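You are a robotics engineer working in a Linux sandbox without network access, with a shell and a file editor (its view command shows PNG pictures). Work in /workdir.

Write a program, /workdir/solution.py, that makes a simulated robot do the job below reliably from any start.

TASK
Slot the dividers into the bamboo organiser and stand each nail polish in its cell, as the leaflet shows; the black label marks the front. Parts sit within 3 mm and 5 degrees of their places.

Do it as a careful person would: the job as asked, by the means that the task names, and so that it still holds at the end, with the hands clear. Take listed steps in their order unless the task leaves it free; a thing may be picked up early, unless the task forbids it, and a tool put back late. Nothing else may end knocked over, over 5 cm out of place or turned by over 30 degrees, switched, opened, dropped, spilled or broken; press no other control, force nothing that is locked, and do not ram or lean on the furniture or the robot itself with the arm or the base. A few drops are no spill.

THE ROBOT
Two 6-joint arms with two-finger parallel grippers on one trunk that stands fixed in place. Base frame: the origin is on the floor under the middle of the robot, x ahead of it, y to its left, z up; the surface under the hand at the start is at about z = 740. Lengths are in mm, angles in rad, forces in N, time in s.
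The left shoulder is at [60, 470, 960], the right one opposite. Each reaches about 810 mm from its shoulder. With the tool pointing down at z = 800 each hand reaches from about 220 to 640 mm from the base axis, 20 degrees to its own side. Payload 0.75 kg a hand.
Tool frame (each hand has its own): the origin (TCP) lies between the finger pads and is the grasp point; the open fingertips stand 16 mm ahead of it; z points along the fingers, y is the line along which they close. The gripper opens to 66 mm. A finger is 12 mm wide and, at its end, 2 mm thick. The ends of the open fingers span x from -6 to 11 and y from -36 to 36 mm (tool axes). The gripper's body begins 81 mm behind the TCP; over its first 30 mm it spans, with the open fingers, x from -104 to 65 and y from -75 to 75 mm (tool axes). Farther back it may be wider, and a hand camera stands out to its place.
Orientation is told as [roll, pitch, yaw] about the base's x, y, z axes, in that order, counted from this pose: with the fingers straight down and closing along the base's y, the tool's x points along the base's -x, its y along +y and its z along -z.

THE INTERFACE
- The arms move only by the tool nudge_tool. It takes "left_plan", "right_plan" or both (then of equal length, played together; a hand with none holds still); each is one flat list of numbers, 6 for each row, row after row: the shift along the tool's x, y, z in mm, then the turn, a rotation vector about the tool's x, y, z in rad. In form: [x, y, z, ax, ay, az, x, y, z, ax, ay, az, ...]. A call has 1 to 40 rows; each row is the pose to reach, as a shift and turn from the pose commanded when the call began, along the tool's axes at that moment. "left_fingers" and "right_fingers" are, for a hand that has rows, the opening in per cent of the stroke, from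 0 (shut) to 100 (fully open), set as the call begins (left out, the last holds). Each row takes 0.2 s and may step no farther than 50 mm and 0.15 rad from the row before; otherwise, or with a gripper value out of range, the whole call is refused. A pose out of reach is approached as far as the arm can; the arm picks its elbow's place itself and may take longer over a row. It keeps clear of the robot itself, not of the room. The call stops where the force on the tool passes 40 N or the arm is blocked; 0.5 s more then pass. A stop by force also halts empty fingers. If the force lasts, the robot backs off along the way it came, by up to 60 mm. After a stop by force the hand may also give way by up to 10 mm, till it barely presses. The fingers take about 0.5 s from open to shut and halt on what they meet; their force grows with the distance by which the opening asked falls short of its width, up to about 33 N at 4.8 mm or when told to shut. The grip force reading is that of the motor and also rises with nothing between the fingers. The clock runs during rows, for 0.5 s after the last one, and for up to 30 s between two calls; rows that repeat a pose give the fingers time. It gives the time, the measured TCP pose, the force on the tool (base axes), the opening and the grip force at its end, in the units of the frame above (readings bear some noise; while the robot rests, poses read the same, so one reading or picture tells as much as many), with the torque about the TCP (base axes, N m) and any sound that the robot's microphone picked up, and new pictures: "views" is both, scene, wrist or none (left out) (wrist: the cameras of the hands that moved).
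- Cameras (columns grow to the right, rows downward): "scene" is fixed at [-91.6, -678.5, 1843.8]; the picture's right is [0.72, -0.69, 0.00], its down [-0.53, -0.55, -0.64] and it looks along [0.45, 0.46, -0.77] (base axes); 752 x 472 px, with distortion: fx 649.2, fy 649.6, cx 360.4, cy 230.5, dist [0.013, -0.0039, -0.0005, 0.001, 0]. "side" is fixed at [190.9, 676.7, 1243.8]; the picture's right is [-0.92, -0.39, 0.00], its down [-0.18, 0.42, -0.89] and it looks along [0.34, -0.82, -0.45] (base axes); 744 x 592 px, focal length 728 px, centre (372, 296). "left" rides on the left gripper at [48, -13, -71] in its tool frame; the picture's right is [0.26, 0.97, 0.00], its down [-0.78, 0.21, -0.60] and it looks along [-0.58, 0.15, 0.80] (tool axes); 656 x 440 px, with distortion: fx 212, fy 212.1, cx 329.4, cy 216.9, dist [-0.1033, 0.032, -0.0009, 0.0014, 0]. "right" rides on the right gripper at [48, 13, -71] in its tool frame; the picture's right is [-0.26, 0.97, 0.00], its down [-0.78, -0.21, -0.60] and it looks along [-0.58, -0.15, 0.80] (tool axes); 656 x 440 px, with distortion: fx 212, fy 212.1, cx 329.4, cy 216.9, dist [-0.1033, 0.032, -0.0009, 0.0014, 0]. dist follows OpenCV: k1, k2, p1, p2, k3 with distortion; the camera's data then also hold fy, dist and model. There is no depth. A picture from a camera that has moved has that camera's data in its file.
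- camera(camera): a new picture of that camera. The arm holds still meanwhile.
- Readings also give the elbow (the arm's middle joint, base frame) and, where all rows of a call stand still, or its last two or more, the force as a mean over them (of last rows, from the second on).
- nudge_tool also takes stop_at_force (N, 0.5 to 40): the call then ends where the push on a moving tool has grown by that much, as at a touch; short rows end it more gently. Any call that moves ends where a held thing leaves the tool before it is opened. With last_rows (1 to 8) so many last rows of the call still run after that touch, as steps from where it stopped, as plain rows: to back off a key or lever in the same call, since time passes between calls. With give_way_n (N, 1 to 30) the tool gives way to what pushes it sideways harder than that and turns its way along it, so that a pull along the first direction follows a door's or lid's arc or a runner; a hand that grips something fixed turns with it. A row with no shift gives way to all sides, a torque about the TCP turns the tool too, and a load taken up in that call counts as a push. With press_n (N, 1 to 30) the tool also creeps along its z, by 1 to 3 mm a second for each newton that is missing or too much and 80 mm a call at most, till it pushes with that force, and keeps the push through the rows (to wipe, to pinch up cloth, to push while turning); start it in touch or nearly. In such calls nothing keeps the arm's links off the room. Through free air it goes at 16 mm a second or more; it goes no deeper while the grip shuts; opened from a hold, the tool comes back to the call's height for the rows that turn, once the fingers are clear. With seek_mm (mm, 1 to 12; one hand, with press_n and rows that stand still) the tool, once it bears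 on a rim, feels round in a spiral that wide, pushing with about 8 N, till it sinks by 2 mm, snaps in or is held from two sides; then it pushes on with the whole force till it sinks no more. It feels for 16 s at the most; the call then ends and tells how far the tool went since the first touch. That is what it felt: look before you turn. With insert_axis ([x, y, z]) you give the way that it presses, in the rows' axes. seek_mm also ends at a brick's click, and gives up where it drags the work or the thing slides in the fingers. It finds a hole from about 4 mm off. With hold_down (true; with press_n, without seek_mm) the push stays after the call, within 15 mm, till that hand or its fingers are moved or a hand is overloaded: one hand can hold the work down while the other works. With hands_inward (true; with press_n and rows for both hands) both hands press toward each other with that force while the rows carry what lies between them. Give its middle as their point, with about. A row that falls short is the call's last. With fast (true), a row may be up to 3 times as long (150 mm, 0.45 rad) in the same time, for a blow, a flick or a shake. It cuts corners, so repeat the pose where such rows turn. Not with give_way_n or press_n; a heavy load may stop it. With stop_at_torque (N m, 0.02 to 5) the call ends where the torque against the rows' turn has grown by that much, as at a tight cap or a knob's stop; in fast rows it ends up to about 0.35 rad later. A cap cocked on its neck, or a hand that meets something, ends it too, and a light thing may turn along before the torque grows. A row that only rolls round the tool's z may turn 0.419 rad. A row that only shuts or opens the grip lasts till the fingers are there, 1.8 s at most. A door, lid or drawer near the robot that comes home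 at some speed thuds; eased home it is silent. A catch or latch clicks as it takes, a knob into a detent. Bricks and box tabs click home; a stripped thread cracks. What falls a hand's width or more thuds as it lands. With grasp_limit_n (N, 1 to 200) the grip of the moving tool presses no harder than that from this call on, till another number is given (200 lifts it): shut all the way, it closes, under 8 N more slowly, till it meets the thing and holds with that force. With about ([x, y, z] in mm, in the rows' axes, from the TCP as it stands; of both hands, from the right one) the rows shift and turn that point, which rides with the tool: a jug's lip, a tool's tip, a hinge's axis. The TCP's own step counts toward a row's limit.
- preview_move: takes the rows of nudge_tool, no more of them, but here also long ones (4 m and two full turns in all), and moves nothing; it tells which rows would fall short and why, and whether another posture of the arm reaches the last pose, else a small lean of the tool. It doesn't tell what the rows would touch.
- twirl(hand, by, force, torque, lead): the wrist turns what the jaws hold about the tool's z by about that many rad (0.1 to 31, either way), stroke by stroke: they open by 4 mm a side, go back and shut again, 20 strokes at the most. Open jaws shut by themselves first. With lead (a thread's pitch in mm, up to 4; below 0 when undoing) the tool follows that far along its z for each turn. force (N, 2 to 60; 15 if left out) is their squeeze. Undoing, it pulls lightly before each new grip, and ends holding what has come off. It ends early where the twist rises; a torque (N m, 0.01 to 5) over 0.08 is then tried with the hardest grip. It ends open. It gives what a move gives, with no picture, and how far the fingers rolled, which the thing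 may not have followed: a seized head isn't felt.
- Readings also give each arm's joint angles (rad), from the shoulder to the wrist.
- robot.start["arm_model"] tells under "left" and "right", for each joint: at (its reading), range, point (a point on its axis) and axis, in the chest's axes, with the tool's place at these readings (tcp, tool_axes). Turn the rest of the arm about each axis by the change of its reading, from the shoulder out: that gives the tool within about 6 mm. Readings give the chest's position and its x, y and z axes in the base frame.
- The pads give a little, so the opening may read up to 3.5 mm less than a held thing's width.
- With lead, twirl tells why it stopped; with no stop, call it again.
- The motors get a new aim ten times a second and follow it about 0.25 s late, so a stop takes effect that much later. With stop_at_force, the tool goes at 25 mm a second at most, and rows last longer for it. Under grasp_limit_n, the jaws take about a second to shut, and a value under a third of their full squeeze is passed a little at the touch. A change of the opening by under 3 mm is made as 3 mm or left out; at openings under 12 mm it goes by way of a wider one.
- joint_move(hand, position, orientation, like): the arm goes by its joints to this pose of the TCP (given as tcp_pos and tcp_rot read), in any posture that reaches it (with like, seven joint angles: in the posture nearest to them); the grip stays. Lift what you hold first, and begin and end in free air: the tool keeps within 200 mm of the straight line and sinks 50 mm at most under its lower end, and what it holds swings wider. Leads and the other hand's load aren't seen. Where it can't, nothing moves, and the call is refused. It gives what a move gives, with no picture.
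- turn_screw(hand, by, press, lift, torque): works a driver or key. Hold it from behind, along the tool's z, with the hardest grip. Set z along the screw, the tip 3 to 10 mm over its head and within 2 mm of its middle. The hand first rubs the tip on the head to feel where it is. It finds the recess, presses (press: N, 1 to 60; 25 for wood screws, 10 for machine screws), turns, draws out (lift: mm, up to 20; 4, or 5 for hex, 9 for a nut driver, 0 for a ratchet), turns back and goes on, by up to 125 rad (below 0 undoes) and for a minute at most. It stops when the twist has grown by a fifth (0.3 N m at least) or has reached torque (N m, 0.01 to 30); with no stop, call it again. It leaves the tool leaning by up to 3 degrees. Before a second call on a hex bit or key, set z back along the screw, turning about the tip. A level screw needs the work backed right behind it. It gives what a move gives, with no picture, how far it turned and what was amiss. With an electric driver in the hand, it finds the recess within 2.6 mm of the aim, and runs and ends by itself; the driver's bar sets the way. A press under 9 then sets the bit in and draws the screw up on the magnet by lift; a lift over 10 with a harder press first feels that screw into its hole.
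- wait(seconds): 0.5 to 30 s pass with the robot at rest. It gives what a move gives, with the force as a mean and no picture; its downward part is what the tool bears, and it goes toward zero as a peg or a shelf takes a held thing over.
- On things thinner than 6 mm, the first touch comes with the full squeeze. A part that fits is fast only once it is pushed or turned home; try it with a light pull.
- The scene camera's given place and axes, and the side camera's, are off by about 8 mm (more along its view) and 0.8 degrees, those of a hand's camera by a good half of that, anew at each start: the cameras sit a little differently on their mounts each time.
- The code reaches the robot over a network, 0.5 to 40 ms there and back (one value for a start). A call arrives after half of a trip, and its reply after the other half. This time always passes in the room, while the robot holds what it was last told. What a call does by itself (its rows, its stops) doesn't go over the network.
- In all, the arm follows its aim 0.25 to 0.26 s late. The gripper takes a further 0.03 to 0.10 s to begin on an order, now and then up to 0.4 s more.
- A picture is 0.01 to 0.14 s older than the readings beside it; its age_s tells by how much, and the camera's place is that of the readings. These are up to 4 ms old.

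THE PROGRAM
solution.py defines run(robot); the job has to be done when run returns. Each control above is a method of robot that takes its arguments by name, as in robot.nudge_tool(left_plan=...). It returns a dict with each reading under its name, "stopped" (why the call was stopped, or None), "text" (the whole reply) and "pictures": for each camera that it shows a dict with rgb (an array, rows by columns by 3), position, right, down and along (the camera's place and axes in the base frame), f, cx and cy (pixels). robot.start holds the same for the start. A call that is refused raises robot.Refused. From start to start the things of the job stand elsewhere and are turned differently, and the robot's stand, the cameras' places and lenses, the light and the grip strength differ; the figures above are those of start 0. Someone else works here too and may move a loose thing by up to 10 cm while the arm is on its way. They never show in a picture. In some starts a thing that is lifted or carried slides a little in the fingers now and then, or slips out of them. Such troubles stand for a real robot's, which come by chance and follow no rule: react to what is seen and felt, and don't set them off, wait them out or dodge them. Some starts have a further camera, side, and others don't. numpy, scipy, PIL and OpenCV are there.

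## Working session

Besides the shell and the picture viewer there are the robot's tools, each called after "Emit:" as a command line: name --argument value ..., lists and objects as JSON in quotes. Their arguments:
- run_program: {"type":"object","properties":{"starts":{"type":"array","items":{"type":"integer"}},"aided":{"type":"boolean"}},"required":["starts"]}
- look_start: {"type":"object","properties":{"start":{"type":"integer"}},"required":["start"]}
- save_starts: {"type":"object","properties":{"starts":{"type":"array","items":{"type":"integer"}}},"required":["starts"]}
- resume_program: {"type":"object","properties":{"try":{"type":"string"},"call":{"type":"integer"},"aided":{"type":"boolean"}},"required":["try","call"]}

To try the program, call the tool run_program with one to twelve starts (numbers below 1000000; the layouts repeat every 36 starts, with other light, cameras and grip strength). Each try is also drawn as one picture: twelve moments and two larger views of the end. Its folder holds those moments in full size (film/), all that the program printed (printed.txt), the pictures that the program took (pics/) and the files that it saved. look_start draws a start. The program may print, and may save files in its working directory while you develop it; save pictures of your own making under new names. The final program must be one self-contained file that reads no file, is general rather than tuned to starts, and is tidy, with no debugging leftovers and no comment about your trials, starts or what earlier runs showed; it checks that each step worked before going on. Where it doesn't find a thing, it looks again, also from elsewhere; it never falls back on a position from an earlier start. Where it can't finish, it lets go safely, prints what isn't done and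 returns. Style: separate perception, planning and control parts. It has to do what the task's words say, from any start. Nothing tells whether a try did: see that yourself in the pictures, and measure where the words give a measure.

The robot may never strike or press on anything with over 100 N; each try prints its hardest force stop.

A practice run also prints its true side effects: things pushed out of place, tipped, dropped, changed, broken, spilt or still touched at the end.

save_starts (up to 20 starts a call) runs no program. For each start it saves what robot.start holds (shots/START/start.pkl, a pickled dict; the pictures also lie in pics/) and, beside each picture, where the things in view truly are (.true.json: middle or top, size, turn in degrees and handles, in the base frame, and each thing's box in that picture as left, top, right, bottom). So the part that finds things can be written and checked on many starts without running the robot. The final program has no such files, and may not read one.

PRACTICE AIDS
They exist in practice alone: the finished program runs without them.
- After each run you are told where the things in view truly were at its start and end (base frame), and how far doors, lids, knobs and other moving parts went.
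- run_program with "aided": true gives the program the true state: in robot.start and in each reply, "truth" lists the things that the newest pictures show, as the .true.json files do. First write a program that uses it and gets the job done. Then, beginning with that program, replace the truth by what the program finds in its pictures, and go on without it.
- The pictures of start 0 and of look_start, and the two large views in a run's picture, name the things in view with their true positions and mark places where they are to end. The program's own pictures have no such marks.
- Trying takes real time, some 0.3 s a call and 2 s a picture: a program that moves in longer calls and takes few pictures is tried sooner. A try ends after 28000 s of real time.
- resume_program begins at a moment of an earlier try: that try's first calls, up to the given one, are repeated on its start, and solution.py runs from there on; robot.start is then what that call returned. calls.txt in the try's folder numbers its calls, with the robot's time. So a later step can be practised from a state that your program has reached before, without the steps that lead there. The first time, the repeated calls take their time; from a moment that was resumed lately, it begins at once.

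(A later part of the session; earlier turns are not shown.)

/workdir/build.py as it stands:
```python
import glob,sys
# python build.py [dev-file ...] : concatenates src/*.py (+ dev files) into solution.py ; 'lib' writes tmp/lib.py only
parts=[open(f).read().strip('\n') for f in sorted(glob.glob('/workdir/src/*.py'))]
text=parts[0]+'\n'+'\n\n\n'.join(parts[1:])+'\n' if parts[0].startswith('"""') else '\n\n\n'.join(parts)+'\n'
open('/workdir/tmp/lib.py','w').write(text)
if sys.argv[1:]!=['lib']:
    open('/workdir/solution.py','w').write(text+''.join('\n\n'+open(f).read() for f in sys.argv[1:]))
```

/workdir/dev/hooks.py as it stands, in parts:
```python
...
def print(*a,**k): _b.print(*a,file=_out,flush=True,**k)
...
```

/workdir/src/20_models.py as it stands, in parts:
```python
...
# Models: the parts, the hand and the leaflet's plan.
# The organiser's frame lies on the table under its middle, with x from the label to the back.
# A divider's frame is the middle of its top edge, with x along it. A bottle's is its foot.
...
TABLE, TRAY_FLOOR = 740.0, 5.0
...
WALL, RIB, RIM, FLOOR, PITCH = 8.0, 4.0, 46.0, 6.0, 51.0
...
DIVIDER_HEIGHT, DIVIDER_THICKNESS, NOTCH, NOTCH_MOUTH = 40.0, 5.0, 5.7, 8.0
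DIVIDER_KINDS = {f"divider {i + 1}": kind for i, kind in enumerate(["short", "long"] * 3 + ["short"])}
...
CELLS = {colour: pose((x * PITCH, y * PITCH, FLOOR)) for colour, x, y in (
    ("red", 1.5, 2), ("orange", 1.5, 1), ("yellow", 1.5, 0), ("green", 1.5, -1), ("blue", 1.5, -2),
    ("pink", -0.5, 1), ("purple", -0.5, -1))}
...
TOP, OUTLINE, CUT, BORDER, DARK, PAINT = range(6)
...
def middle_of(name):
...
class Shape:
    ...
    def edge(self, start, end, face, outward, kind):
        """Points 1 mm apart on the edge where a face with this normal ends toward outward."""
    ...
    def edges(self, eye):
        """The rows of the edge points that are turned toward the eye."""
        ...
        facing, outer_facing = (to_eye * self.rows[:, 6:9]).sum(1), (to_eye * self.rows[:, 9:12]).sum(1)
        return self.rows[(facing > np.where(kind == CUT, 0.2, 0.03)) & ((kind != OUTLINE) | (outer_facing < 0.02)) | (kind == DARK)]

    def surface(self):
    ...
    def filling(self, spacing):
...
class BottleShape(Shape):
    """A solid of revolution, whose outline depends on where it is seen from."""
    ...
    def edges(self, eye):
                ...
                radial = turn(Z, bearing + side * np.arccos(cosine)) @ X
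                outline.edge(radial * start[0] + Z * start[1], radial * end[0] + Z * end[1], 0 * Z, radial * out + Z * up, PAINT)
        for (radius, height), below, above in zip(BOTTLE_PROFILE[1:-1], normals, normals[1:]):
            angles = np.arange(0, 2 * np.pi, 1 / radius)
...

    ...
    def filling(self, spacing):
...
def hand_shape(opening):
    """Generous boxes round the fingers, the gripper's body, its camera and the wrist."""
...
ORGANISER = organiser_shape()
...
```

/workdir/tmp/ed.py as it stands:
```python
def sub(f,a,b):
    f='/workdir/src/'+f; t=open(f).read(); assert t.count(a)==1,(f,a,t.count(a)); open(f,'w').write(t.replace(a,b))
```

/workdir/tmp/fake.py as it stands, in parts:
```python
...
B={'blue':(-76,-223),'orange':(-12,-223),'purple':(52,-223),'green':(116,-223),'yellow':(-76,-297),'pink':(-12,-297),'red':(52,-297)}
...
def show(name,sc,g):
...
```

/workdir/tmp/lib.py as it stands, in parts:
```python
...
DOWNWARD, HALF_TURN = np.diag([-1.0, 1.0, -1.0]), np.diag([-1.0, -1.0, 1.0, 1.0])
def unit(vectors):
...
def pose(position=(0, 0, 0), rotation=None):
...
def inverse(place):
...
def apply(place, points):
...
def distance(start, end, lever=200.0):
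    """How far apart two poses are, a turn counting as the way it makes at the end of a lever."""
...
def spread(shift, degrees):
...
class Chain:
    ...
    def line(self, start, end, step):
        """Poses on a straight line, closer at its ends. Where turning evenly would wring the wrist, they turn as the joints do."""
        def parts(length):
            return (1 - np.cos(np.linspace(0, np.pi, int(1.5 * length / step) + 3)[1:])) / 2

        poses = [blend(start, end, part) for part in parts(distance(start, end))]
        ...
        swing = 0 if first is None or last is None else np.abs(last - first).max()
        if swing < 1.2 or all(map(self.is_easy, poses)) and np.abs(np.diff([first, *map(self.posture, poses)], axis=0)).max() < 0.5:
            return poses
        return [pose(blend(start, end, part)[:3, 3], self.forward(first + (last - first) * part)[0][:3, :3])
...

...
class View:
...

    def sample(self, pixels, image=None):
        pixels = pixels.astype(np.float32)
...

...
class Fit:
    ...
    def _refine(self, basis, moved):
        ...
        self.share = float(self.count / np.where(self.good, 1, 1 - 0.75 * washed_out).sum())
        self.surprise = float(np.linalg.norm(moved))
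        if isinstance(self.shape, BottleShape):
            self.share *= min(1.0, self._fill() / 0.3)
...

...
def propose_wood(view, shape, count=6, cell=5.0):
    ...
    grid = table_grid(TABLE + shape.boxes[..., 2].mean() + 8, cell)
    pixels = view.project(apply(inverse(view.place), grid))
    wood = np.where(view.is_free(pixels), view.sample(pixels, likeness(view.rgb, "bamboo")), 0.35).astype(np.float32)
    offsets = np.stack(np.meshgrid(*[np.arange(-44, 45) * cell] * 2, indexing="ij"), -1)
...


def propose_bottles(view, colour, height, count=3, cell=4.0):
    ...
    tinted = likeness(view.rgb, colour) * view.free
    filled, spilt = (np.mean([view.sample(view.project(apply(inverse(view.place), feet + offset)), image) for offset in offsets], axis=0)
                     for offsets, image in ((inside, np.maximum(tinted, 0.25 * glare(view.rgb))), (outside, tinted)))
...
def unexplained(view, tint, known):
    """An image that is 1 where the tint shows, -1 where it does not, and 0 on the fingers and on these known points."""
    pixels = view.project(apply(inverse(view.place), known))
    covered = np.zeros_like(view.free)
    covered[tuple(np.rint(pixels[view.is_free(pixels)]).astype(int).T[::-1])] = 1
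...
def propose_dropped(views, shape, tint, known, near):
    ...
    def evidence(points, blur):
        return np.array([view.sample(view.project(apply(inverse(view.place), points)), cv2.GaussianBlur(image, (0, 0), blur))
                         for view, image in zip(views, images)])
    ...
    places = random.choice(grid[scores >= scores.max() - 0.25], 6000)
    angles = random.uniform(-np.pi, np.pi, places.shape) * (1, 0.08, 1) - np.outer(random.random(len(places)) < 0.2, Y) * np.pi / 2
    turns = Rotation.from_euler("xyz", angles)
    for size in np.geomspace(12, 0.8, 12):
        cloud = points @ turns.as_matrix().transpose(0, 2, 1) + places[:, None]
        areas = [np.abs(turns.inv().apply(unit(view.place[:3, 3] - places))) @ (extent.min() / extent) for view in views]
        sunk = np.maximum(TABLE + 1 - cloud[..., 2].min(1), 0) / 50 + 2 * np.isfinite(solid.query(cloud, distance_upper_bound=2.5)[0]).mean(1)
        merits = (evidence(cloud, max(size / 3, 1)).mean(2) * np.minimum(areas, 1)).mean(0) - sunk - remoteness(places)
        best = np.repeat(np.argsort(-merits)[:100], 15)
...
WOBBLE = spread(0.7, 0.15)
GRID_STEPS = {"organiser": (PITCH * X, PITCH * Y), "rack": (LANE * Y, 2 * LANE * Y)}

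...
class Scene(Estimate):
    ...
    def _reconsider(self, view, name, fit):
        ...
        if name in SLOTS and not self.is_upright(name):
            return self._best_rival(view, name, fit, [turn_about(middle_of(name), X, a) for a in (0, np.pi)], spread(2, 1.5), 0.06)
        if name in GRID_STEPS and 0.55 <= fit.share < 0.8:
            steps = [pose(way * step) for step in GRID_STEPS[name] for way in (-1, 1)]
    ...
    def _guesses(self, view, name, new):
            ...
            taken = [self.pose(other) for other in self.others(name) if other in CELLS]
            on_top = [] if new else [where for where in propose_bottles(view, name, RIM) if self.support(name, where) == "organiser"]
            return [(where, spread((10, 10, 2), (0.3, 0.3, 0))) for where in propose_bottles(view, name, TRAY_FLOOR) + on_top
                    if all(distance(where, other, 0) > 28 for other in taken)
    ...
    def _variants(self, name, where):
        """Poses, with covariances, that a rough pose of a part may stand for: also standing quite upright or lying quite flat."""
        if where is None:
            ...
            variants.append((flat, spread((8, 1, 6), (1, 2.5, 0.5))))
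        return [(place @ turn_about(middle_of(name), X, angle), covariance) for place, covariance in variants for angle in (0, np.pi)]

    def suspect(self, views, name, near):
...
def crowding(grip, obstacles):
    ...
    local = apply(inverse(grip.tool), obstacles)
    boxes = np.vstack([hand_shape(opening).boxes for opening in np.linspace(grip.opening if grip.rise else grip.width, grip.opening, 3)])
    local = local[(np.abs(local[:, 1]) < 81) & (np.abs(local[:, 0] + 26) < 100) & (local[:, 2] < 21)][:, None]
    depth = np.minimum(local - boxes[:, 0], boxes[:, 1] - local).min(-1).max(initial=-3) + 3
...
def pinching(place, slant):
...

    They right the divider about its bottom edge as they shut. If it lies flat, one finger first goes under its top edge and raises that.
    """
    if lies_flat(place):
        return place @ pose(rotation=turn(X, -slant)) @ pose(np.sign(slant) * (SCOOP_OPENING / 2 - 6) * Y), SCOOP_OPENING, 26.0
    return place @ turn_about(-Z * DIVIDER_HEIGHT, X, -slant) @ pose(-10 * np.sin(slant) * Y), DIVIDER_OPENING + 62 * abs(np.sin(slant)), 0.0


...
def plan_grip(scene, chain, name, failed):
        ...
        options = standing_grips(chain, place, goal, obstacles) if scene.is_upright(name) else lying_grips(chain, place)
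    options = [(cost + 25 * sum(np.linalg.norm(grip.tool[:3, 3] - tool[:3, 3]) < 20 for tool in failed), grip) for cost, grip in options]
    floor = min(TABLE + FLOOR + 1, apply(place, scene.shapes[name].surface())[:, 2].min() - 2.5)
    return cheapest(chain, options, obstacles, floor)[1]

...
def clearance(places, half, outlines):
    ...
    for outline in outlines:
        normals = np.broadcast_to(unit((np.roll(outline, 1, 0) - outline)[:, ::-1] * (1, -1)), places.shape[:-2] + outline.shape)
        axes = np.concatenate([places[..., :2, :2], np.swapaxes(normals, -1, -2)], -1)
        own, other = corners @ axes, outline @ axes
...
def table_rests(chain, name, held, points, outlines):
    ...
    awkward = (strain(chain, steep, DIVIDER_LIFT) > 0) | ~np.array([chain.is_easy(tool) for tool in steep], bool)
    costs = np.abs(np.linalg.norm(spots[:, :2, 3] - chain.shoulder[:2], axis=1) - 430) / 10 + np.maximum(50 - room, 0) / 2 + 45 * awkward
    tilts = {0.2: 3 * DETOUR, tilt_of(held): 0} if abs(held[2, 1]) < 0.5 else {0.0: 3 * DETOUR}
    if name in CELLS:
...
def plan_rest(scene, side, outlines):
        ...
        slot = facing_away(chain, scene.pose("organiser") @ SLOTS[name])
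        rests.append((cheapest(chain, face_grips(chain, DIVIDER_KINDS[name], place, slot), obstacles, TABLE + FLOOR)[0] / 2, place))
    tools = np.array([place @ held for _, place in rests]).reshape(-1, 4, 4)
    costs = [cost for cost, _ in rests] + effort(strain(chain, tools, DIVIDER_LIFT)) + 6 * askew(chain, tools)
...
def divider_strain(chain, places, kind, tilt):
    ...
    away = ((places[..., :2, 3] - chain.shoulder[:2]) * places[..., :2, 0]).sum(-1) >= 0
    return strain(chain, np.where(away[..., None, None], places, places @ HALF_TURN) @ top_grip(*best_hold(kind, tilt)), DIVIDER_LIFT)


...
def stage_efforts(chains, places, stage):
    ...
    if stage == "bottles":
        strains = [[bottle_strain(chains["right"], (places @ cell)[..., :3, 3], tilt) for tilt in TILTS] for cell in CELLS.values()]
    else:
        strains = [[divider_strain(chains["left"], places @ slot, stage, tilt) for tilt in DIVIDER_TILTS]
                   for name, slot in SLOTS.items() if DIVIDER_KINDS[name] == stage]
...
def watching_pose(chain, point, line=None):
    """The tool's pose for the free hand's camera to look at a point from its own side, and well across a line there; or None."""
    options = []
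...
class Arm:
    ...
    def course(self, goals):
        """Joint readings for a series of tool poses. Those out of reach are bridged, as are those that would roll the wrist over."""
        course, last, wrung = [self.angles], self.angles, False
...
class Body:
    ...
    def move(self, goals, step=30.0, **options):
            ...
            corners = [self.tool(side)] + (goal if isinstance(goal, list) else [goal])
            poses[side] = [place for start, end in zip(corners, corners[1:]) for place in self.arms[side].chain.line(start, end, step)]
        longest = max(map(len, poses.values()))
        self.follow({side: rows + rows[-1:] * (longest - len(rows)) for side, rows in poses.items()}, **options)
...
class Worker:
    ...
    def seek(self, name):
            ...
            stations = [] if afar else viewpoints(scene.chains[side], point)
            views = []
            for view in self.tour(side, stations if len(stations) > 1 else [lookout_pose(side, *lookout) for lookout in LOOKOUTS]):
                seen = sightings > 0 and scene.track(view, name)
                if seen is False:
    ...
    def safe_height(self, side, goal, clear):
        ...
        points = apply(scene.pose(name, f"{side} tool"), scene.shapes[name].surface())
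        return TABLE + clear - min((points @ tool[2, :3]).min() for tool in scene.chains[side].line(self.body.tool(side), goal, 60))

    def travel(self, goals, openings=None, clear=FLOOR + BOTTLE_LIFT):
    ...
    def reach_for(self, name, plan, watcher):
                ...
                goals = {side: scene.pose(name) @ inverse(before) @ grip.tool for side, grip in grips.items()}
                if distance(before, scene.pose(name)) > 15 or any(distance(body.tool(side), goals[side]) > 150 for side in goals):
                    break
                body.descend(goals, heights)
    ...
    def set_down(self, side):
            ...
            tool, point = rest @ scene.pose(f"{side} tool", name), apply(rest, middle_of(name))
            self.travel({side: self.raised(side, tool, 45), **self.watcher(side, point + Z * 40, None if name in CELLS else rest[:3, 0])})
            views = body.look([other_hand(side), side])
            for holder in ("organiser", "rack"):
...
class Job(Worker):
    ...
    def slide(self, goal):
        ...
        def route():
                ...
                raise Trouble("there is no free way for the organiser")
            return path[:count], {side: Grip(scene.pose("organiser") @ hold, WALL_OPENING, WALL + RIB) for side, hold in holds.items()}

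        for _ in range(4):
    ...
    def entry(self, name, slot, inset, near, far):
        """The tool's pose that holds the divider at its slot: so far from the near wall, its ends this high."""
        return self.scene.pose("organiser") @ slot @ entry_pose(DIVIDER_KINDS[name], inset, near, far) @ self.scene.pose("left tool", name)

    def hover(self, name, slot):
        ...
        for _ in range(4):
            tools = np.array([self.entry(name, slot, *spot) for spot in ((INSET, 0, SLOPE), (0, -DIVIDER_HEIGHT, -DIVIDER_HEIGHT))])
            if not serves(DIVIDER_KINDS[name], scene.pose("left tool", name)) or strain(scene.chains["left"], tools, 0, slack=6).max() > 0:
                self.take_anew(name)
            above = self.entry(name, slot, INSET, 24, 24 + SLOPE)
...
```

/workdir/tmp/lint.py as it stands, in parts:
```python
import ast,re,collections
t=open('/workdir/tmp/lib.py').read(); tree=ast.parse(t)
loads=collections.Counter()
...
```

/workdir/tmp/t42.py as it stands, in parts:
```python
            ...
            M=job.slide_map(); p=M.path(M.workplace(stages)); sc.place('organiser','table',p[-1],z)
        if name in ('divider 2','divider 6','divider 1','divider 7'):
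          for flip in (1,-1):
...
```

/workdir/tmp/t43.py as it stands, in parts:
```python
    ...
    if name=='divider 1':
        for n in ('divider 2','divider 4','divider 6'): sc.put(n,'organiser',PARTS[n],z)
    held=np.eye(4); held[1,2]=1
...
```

```bash
cd /workdir && cp tmp/lib.py tmp/lib_before.py && cd tmp && python - <<'E'
from ed import sub
sub('10_geometry.py','''        """Poses on a straight line, closer at its ends. Where turning evenly would wring the wrist, they turn as the joints do."""
        def parts(length):
            return (1 - np.cos(np.linspace(0, np.pi, int(1.5 * length / step) + 3)[1:])) / 2
''','''        """Poses on a straight line, closer at its ends. If an even turn would wring the wrist, they turn as the joints do."""
        def parts(length):
            return (1 - np.cos(np.linspace(0, np.pi, int(1.5 * length / step) + 3)[1:])) / 2

        def is_smooth():
            return all(map(self.is_easy, poses)) and np.abs(np.diff([first, *map(self.posture, poses)], axis=0)).max() < 0.5
''')
sub('10_geometry.py','''        if swing < 1.2 or all(map(self.is_easy, poses)) and np.abs(np.diff([first, *map(self.posture, poses)], axis=0)).max() < 0.5:
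''','''        if swing < 1.2 or is_smooth():
''')
sub('20_models.py','''        return self.rows[(facing > np.where(kind == CUT, 0.2, 0.03)) & ((kind != OUTLINE) | (outer_facing < 0.02)) | (kind == DARK)]
''','''        shown = (facing > np.where(kind == CUT, 0.2, 0.03)) & ((kind != OUTLINE) | (outer_facing < 0.02))
        return self.rows[shown | (kind == DARK)]
''')
sub('20_models.py','''                outline.edge(radial * start[0] + Z * start[1], radial * end[0] + Z * end[1], 0 * Z, radial * out + Z * up, PAINT)
''','''                plane = np.array([radial, Z])
                outline.edge(start @ plane, end @ plane, 0 * Z, (out, up) @ plane, PAINT)
''')
sub('30_vision.py','''        self.surprise = float(np.linalg.norm(moved))
''','')
sub('30_vision.py','''    def sample(self, pixels, image=None):''','''    def pixels_of(self, points):
        """Where points of the base frame show."""
        return self.project(apply(inverse(self.place), points))

    def sample(self, pixels, image=None):''')
sub('30_vision.py','''    pixels = view.project(apply(inverse(view.place), grid))
''','''    pixels = view.pixels_of(grid)
''')
sub('30_vision.py','''view.sample(view.project(apply(inverse(view.place), feet + offset)), image)''','''view.sample(view.pixels_of(feet + offset), image)''')
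sub('30_vision.py','''    pixels = view.project(apply(inverse(view.place), known))
''','''    pixels = view.pixels_of(known)
''')
sub('30_vision.py','''view.sample(view.project(apply(inverse(view.place), points)), cv2''','''view.sample(view.pixels_of(points), cv2''')
sub('30_vision.py','''    angles = random.uniform(-np.pi, np.pi, places.shape) * (1, 0.08, 1) - np.outer(random.random(len(places)) < 0.2, Y) * np.pi / 2
    turns = Rotation.from_euler("xyz", angles)
''','''    angles = random.uniform(-np.pi, np.pi, places.shape) * (1, 0.08, 1)
    on_end = random.random(len(places)) < 0.2
    turns = Rotation.from_euler("xyz", angles - np.outer(on_end, Y) * np.pi / 2)
''')
sub('30_vision.py','''        sunk = np.maximum(TABLE + 1 - cloud[..., 2].min(1), 0) / 50 + 2 * np.isfinite(solid.query(cloud, distance_upper_bound=2.5)[0]).mean(1)
''','''        in_things = np.isfinite(solid.query(cloud, distance_upper_bound=2.5)[0])
        sunk = np.maximum(TABLE + 1 - cloud[..., 2].min(1), 0) / 50 + 2 * in_things.mean(1)
''')
sub('50_scene.py','''            return self._best_rival(view, name, fit, [turn_about(middle_of(name), X, a) for a in (0, np.pi)], spread(2, 1.5), 0.06)
''','''            return self._best_rival(view, name, fit, WAYS_UP, spread(2, 1.5), 0.06)
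''')
sub('50_scene.py','''        return [(place @ turn_about(middle_of(name), X, angle), covariance) for place, covariance in variants for angle in (0, np.pi)]
''','''        return [(place @ way_up, covariance) for place, covariance in variants for way_up in WAYS_UP]
''')
sub('50_scene.py','''GRID_STEPS = {''','''WAYS_UP = [turn_about(-Z * DIVIDER_HEIGHT / 2, X, angle) for angle in (0, np.pi)]
GRID_STEPS = {''')
sub('50_scene.py','''            on_top = [] if new else [where for where in propose_bottles(view, name, RIM) if self.support(name, where) == "organiser"]
''','''            raised = [] if new else propose_bottles(view, name, RIM)
            on_top = [where for where in raised if self.support(name, where) == "organiser"]
''')
sub('50_scene.py','''that a rough pose of a part may stand for: also standing quite upright or lying quite flat."""''','''that a rough pose of a part may stand for: also quite upright or quite flat."""''')
sub('60_planning.py','''    boxes = np.vstack([hand_shape(opening).boxes for opening in np.linspace(grip.opening if grip.rise else grip.width, grip.opening, 3)])
''','''    openings = np.linspace(grip.opening if grip.rise else grip.width, grip.opening, 3)
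    boxes = np.vstack([hand_shape(opening).boxes for opening in openings])
''')
sub('60_planning.py','''    They right the divider about its bottom edge as they shut. If it lies flat, one finger first goes under its top edge and raises that.
''','''    They right the divider about its bottom edge as they shut. If it lies flat, one finger first goes under its top
    edge and raises that.
''')
sub('60_planning.py','''    return place @ turn_about(-Z * DIVIDER_HEIGHT, X, -slant) @ pose(-10 * np.sin(slant) * Y), DIVIDER_OPENING + 62 * abs(np.sin(slant)), 0.0
''','''    righted = place @ turn_about(-Z * DIVIDER_HEIGHT, X, -slant)
    return righted @ pose(-10 * np.sin(slant) * Y), DIVIDER_OPENING + 62 * abs(np.sin(slant)), 0.0
''')
sub('60_planning.py','''    options = [(cost + 25 * sum(np.linalg.norm(grip.tool[:3, 3] - tool[:3, 3]) < 20 for tool in failed), grip) for cost, grip in options]
''','''    options = [(cost + 25 * sum(np.linalg.norm(grip.tool[:3, 3] - tool[:3, 3]) < 20 for tool in failed), grip)
               for cost, grip in options]
''')
sub('60_planning.py','''        normals = np.broadcast_to(unit((np.roll(outline, 1, 0) - outline)[:, ::-1] * (1, -1)), places.shape[:-2] + outline.shape)
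''','''        sides = unit(np.roll(outline, 1, 0) - outline)
        normals = np.broadcast_to(sides[:, ::-1] * (1, -1), places.shape[:-2] + outline.shape)
''')
sub('60_planning.py','''    costs = np.abs(np.linalg.norm(spots[:, :2, 3] - chain.shoulder[:2], axis=1) - 430) / 10 + np.maximum(50 - room, 0) / 2 + 45 * awkward
''','''    radius = np.linalg.norm(spots[:, :2, 3] - chain.shoulder[:2], axis=1)
    costs = np.abs(radius - 430) / 10 + np.maximum(50 - room, 0) / 2 + 45 * awkward
''')
sub('60_planning.py','''        rests.append((cheapest(chain, face_grips(chain, DIVIDER_KINDS[name], place, slot), obstacles, TABLE + FLOOR)[0] / 2, place))
''','''        retaking, _ = cheapest(chain, face_grips(chain, DIVIDER_KINDS[name], place, slot), obstacles, TABLE + FLOOR)
        rests.append((retaking / 2, place))
''')
sub('65_places.py','''    return strain(chain, np.where(away[..., None, None], places, places @ HALF_TURN) @ top_grip(*best_hold(kind, tilt)), DIVIDER_LIFT)
''','''    places = np.where(away[..., None, None], places, places @ HALF_TURN)
    return strain(chain, places @ top_grip(*best_hold(kind, tilt)), DIVIDER_LIFT)
''')
sub('65_places.py','''        strains = [[bottle_strain(chains["right"], (places @ cell)[..., :3, 3], tilt) for tilt in TILTS] for cell in CELLS.values()]
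''','''        strains = [[bottle_strain(chains["right"], (places @ cell)[..., :3, 3], tilt) for tilt in TILTS]
                   for cell in CELLS.values()]
''')
sub('65_places.py','''"""The tool's pose for the free hand's camera to look at a point from its own side, and well across a line there; or None."""''','''"""The free hand's pose for looking at a point from its own side, and well across a line there; or None."""''')
sub('70_control.py','''"""Joint readings for a series of tool poses. Those out of reach are bridged, as are those that would roll the wrist over."""''','''"""Joint readings for a series of tool poses, bridging those that are out of reach or would roll the wrist over."""''')
sub('70_control.py','''            poses[side] = [place for start, end in zip(corners, corners[1:]) for place in self.arms[side].chain.line(start, end, step)]
''','''            lines = [self.arms[side].chain.line(start, end, step) for start, end in zip(corners, corners[1:])]
            poses[side] = list(itertools.chain(*lines))
''')
sub('80_worker.py','''            views = []
            for view in self.tour(side, stations if len(stations) > 1 else [lookout_pose(side, *lookout) for lookout in LOOKOUTS]):
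''','''            if len(stations) < 2:
                stations = [lookout_pose(side, *lookout) for lookout in LOOKOUTS]
            views = []
            for view in self.tour(side, stations):
''')
sub('80_worker.py','''        return TABLE + clear - min((points @ tool[2, :3]).min() for tool in scene.chains[side].line(self.body.tool(side), goal, 60))
''','''        way = scene.chains[side].line(self.body.tool(side), goal, 60)
        return TABLE + clear - min((points @ tool[2, :3]).min() for tool in way)
''')
sub('80_worker.py','''                if distance(before, scene.pose(name)) > 15 or any(distance(body.tool(side), goals[side]) > 150 for side in goals):
''','''                astray = any(distance(body.tool(side), goal) > 150 for side, goal in goals.items())
                if astray or distance(before, scene.pose(name)) > 15:
''')
sub('80_worker.py','''            self.travel({side: self.raised(side, tool, 45), **self.watcher(side, point + Z * 40, None if name in CELLS else rest[:3, 0])})
''','''            watcher = self.watcher(side, point + Z * 40, None if name in CELLS else rest[:3, 0])
            self.travel({side: self.raised(side, tool, 45), **watcher})
''')
sub('90_job.py','''            return path[:count], {side: Grip(scene.pose("organiser") @ hold, WALL_OPENING, WALL + RIB) for side, hold in holds.items()}
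''','''            place = scene.pose("organiser")
            return path[:count], {side: Grip(place @ hold, WALL_OPENING, WALL + RIB) for side, hold in holds.items()}
''')
sub('90_job.py','''        return self.scene.pose("organiser") @ slot @ entry_pose(DIVIDER_KINDS[name], inset, near, far) @ self.scene.pose("left tool", name)
''','''        divider = self.scene.pose("organiser") @ slot @ entry_pose(DIVIDER_KINDS[name], inset, near, far)
        return divider @ self.scene.pose("left tool", name)

    def is_well_held(self, name, slot):
        """Whether the divider can go all the way into its slot as it lies in the fingers."""
        tools = np.array([self.entry(name, slot, INSET, 0, SLOPE), self.entry(name, slot, 0, -DIVIDER_HEIGHT, -DIVIDER_HEIGHT)])
        return (serves(DIVIDER_KINDS[name], self.scene.pose("left tool", name))
                and strain(self.scene.chains["left"], tools, 0, slack=6).max() <= 0)
''')
sub('90_job.py','''            tools = np.array([self.entry(name, slot, *spot) for spot in ((INSET, 0, SLOPE), (0, -DIVIDER_HEIGHT, -DIVIDER_HEIGHT))])
            if not serves(DIVIDER_KINDS[name], scene.pose("left tool", name)) or strain(scene.chains["left"], tools, 0, slack=6).max() > 0:
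''','''            if not self.is_well_held(name, slot):
''')
E
cd .. && python build.py lib && python tmp/lint.py && awk 'length>128 {print FILENAME": "$0}' src/*.py; cd tmp; cat > t57.py <<'E'
# the tidied code gives what it gave before
import sys; sys.path.insert(0,'/workdir/tmp')
import numpy as np, lib as A, lib_before as B, rp
eye=np.array([100.,50,200])
print(np.abs(A.BottleShape('red').edges(eye)-B.BottleShape('red').edges(eye)).max(), np.abs(A.ORGANISER.edges(eye)-B.ORGANISER.edges(eye)).max())
R=rp.Run('034'); vs=[R.scene(n) for n in (41,43,45)]; sc=vs[-1][0]; views=[v for _,v in vs]
known=np.vstack([A.apply(sc.pose(o),sc.shapes[o].filling(3.0)) for o in sc.others('divider 2')])
for M in (A,B):
    print(M.propose_dropped(views,sc.shapes['divider 2'],'bamboo',known,np.array([340,280,765.]))[:3,3], M.plan_grip(sc,sc.chains['left'],'red' if 0 else 'divider 4',[np.eye(4)]).tool[:3,3],
      M.stage_efforts(sc.chains,sc.pose('organiser'),'short'),M.stage_efforts(sc.chains,sc.pose('organiser'),'bottles'),M.clearance(sc.pose('organiser')[None],M.ORGANISER_HALF,[sc.outline('rack')]))
sc,v=R.scene(5)
for M in (A,B): print([p[:2,3] for p in M.propose_bottles(v,'red',5)][:2],[p[:2,3] for p in M.propose_wood(v,M.ORGANISER)][:2])
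E
python t57.py; timeout 300 python t42.py 3 | tail -3
```

```text
unused def run
unused arg effect place
2379 lines; longer than 120/130/140: [58, 0, 0]
0.0 0.0
[348.06 326.72 767.22] [564.57 270.75 769.49] [10.  10.  10.  25.5] [25. 15. 10. 10. 10. 10. 10.] [31.58]
[348.06 326.72 767.22] [564.57 270.75 769.49] [10.  10.  10.  25.5] [25. 15. 10. 10. 10. 10. 10.] [31.58]
[array([ 586., -344.]), array([ 593.62, -350.48])] [array([520., -55.]), array([495., -75.])]
[array([ 586., -344.]), array([ 593.62, -350.48])] [array([520., -55.]), array([495., -75.])]
3 [np.float64(540.0), np.float64(-40.0)] org(328,-16,-10) divider 1 | w40 o56 c0 d20 rest rim [ -0. 150.] | w5 o38 c0 d17 OK 1s
3 [np.float64(540.0), np.float64(-40.0)] org(328,-16,-10) divider 7 | w40 o56 c0 d20 rest rim [  0. 150.] | w5 o38 c0 d17 rest up | w5 o19 c0 d15 OK 1s
3 [np.float64(540.0), np.float64(-40.0)] org(328,-16,-10) divider 7 | w40 o56 c0 d20 rest rim [ -0. 150.] | w5 o38 c0 d17 rest up | w5 o19 c0 d15 OK 1s
```

```bash
cd /workdir && echo '{}' > dev/opts.json && python build.py dev/hooks.py && mkdir -p tmp/src_037 && cp src/* tmp/src_037/
```

```text
(no output)
```

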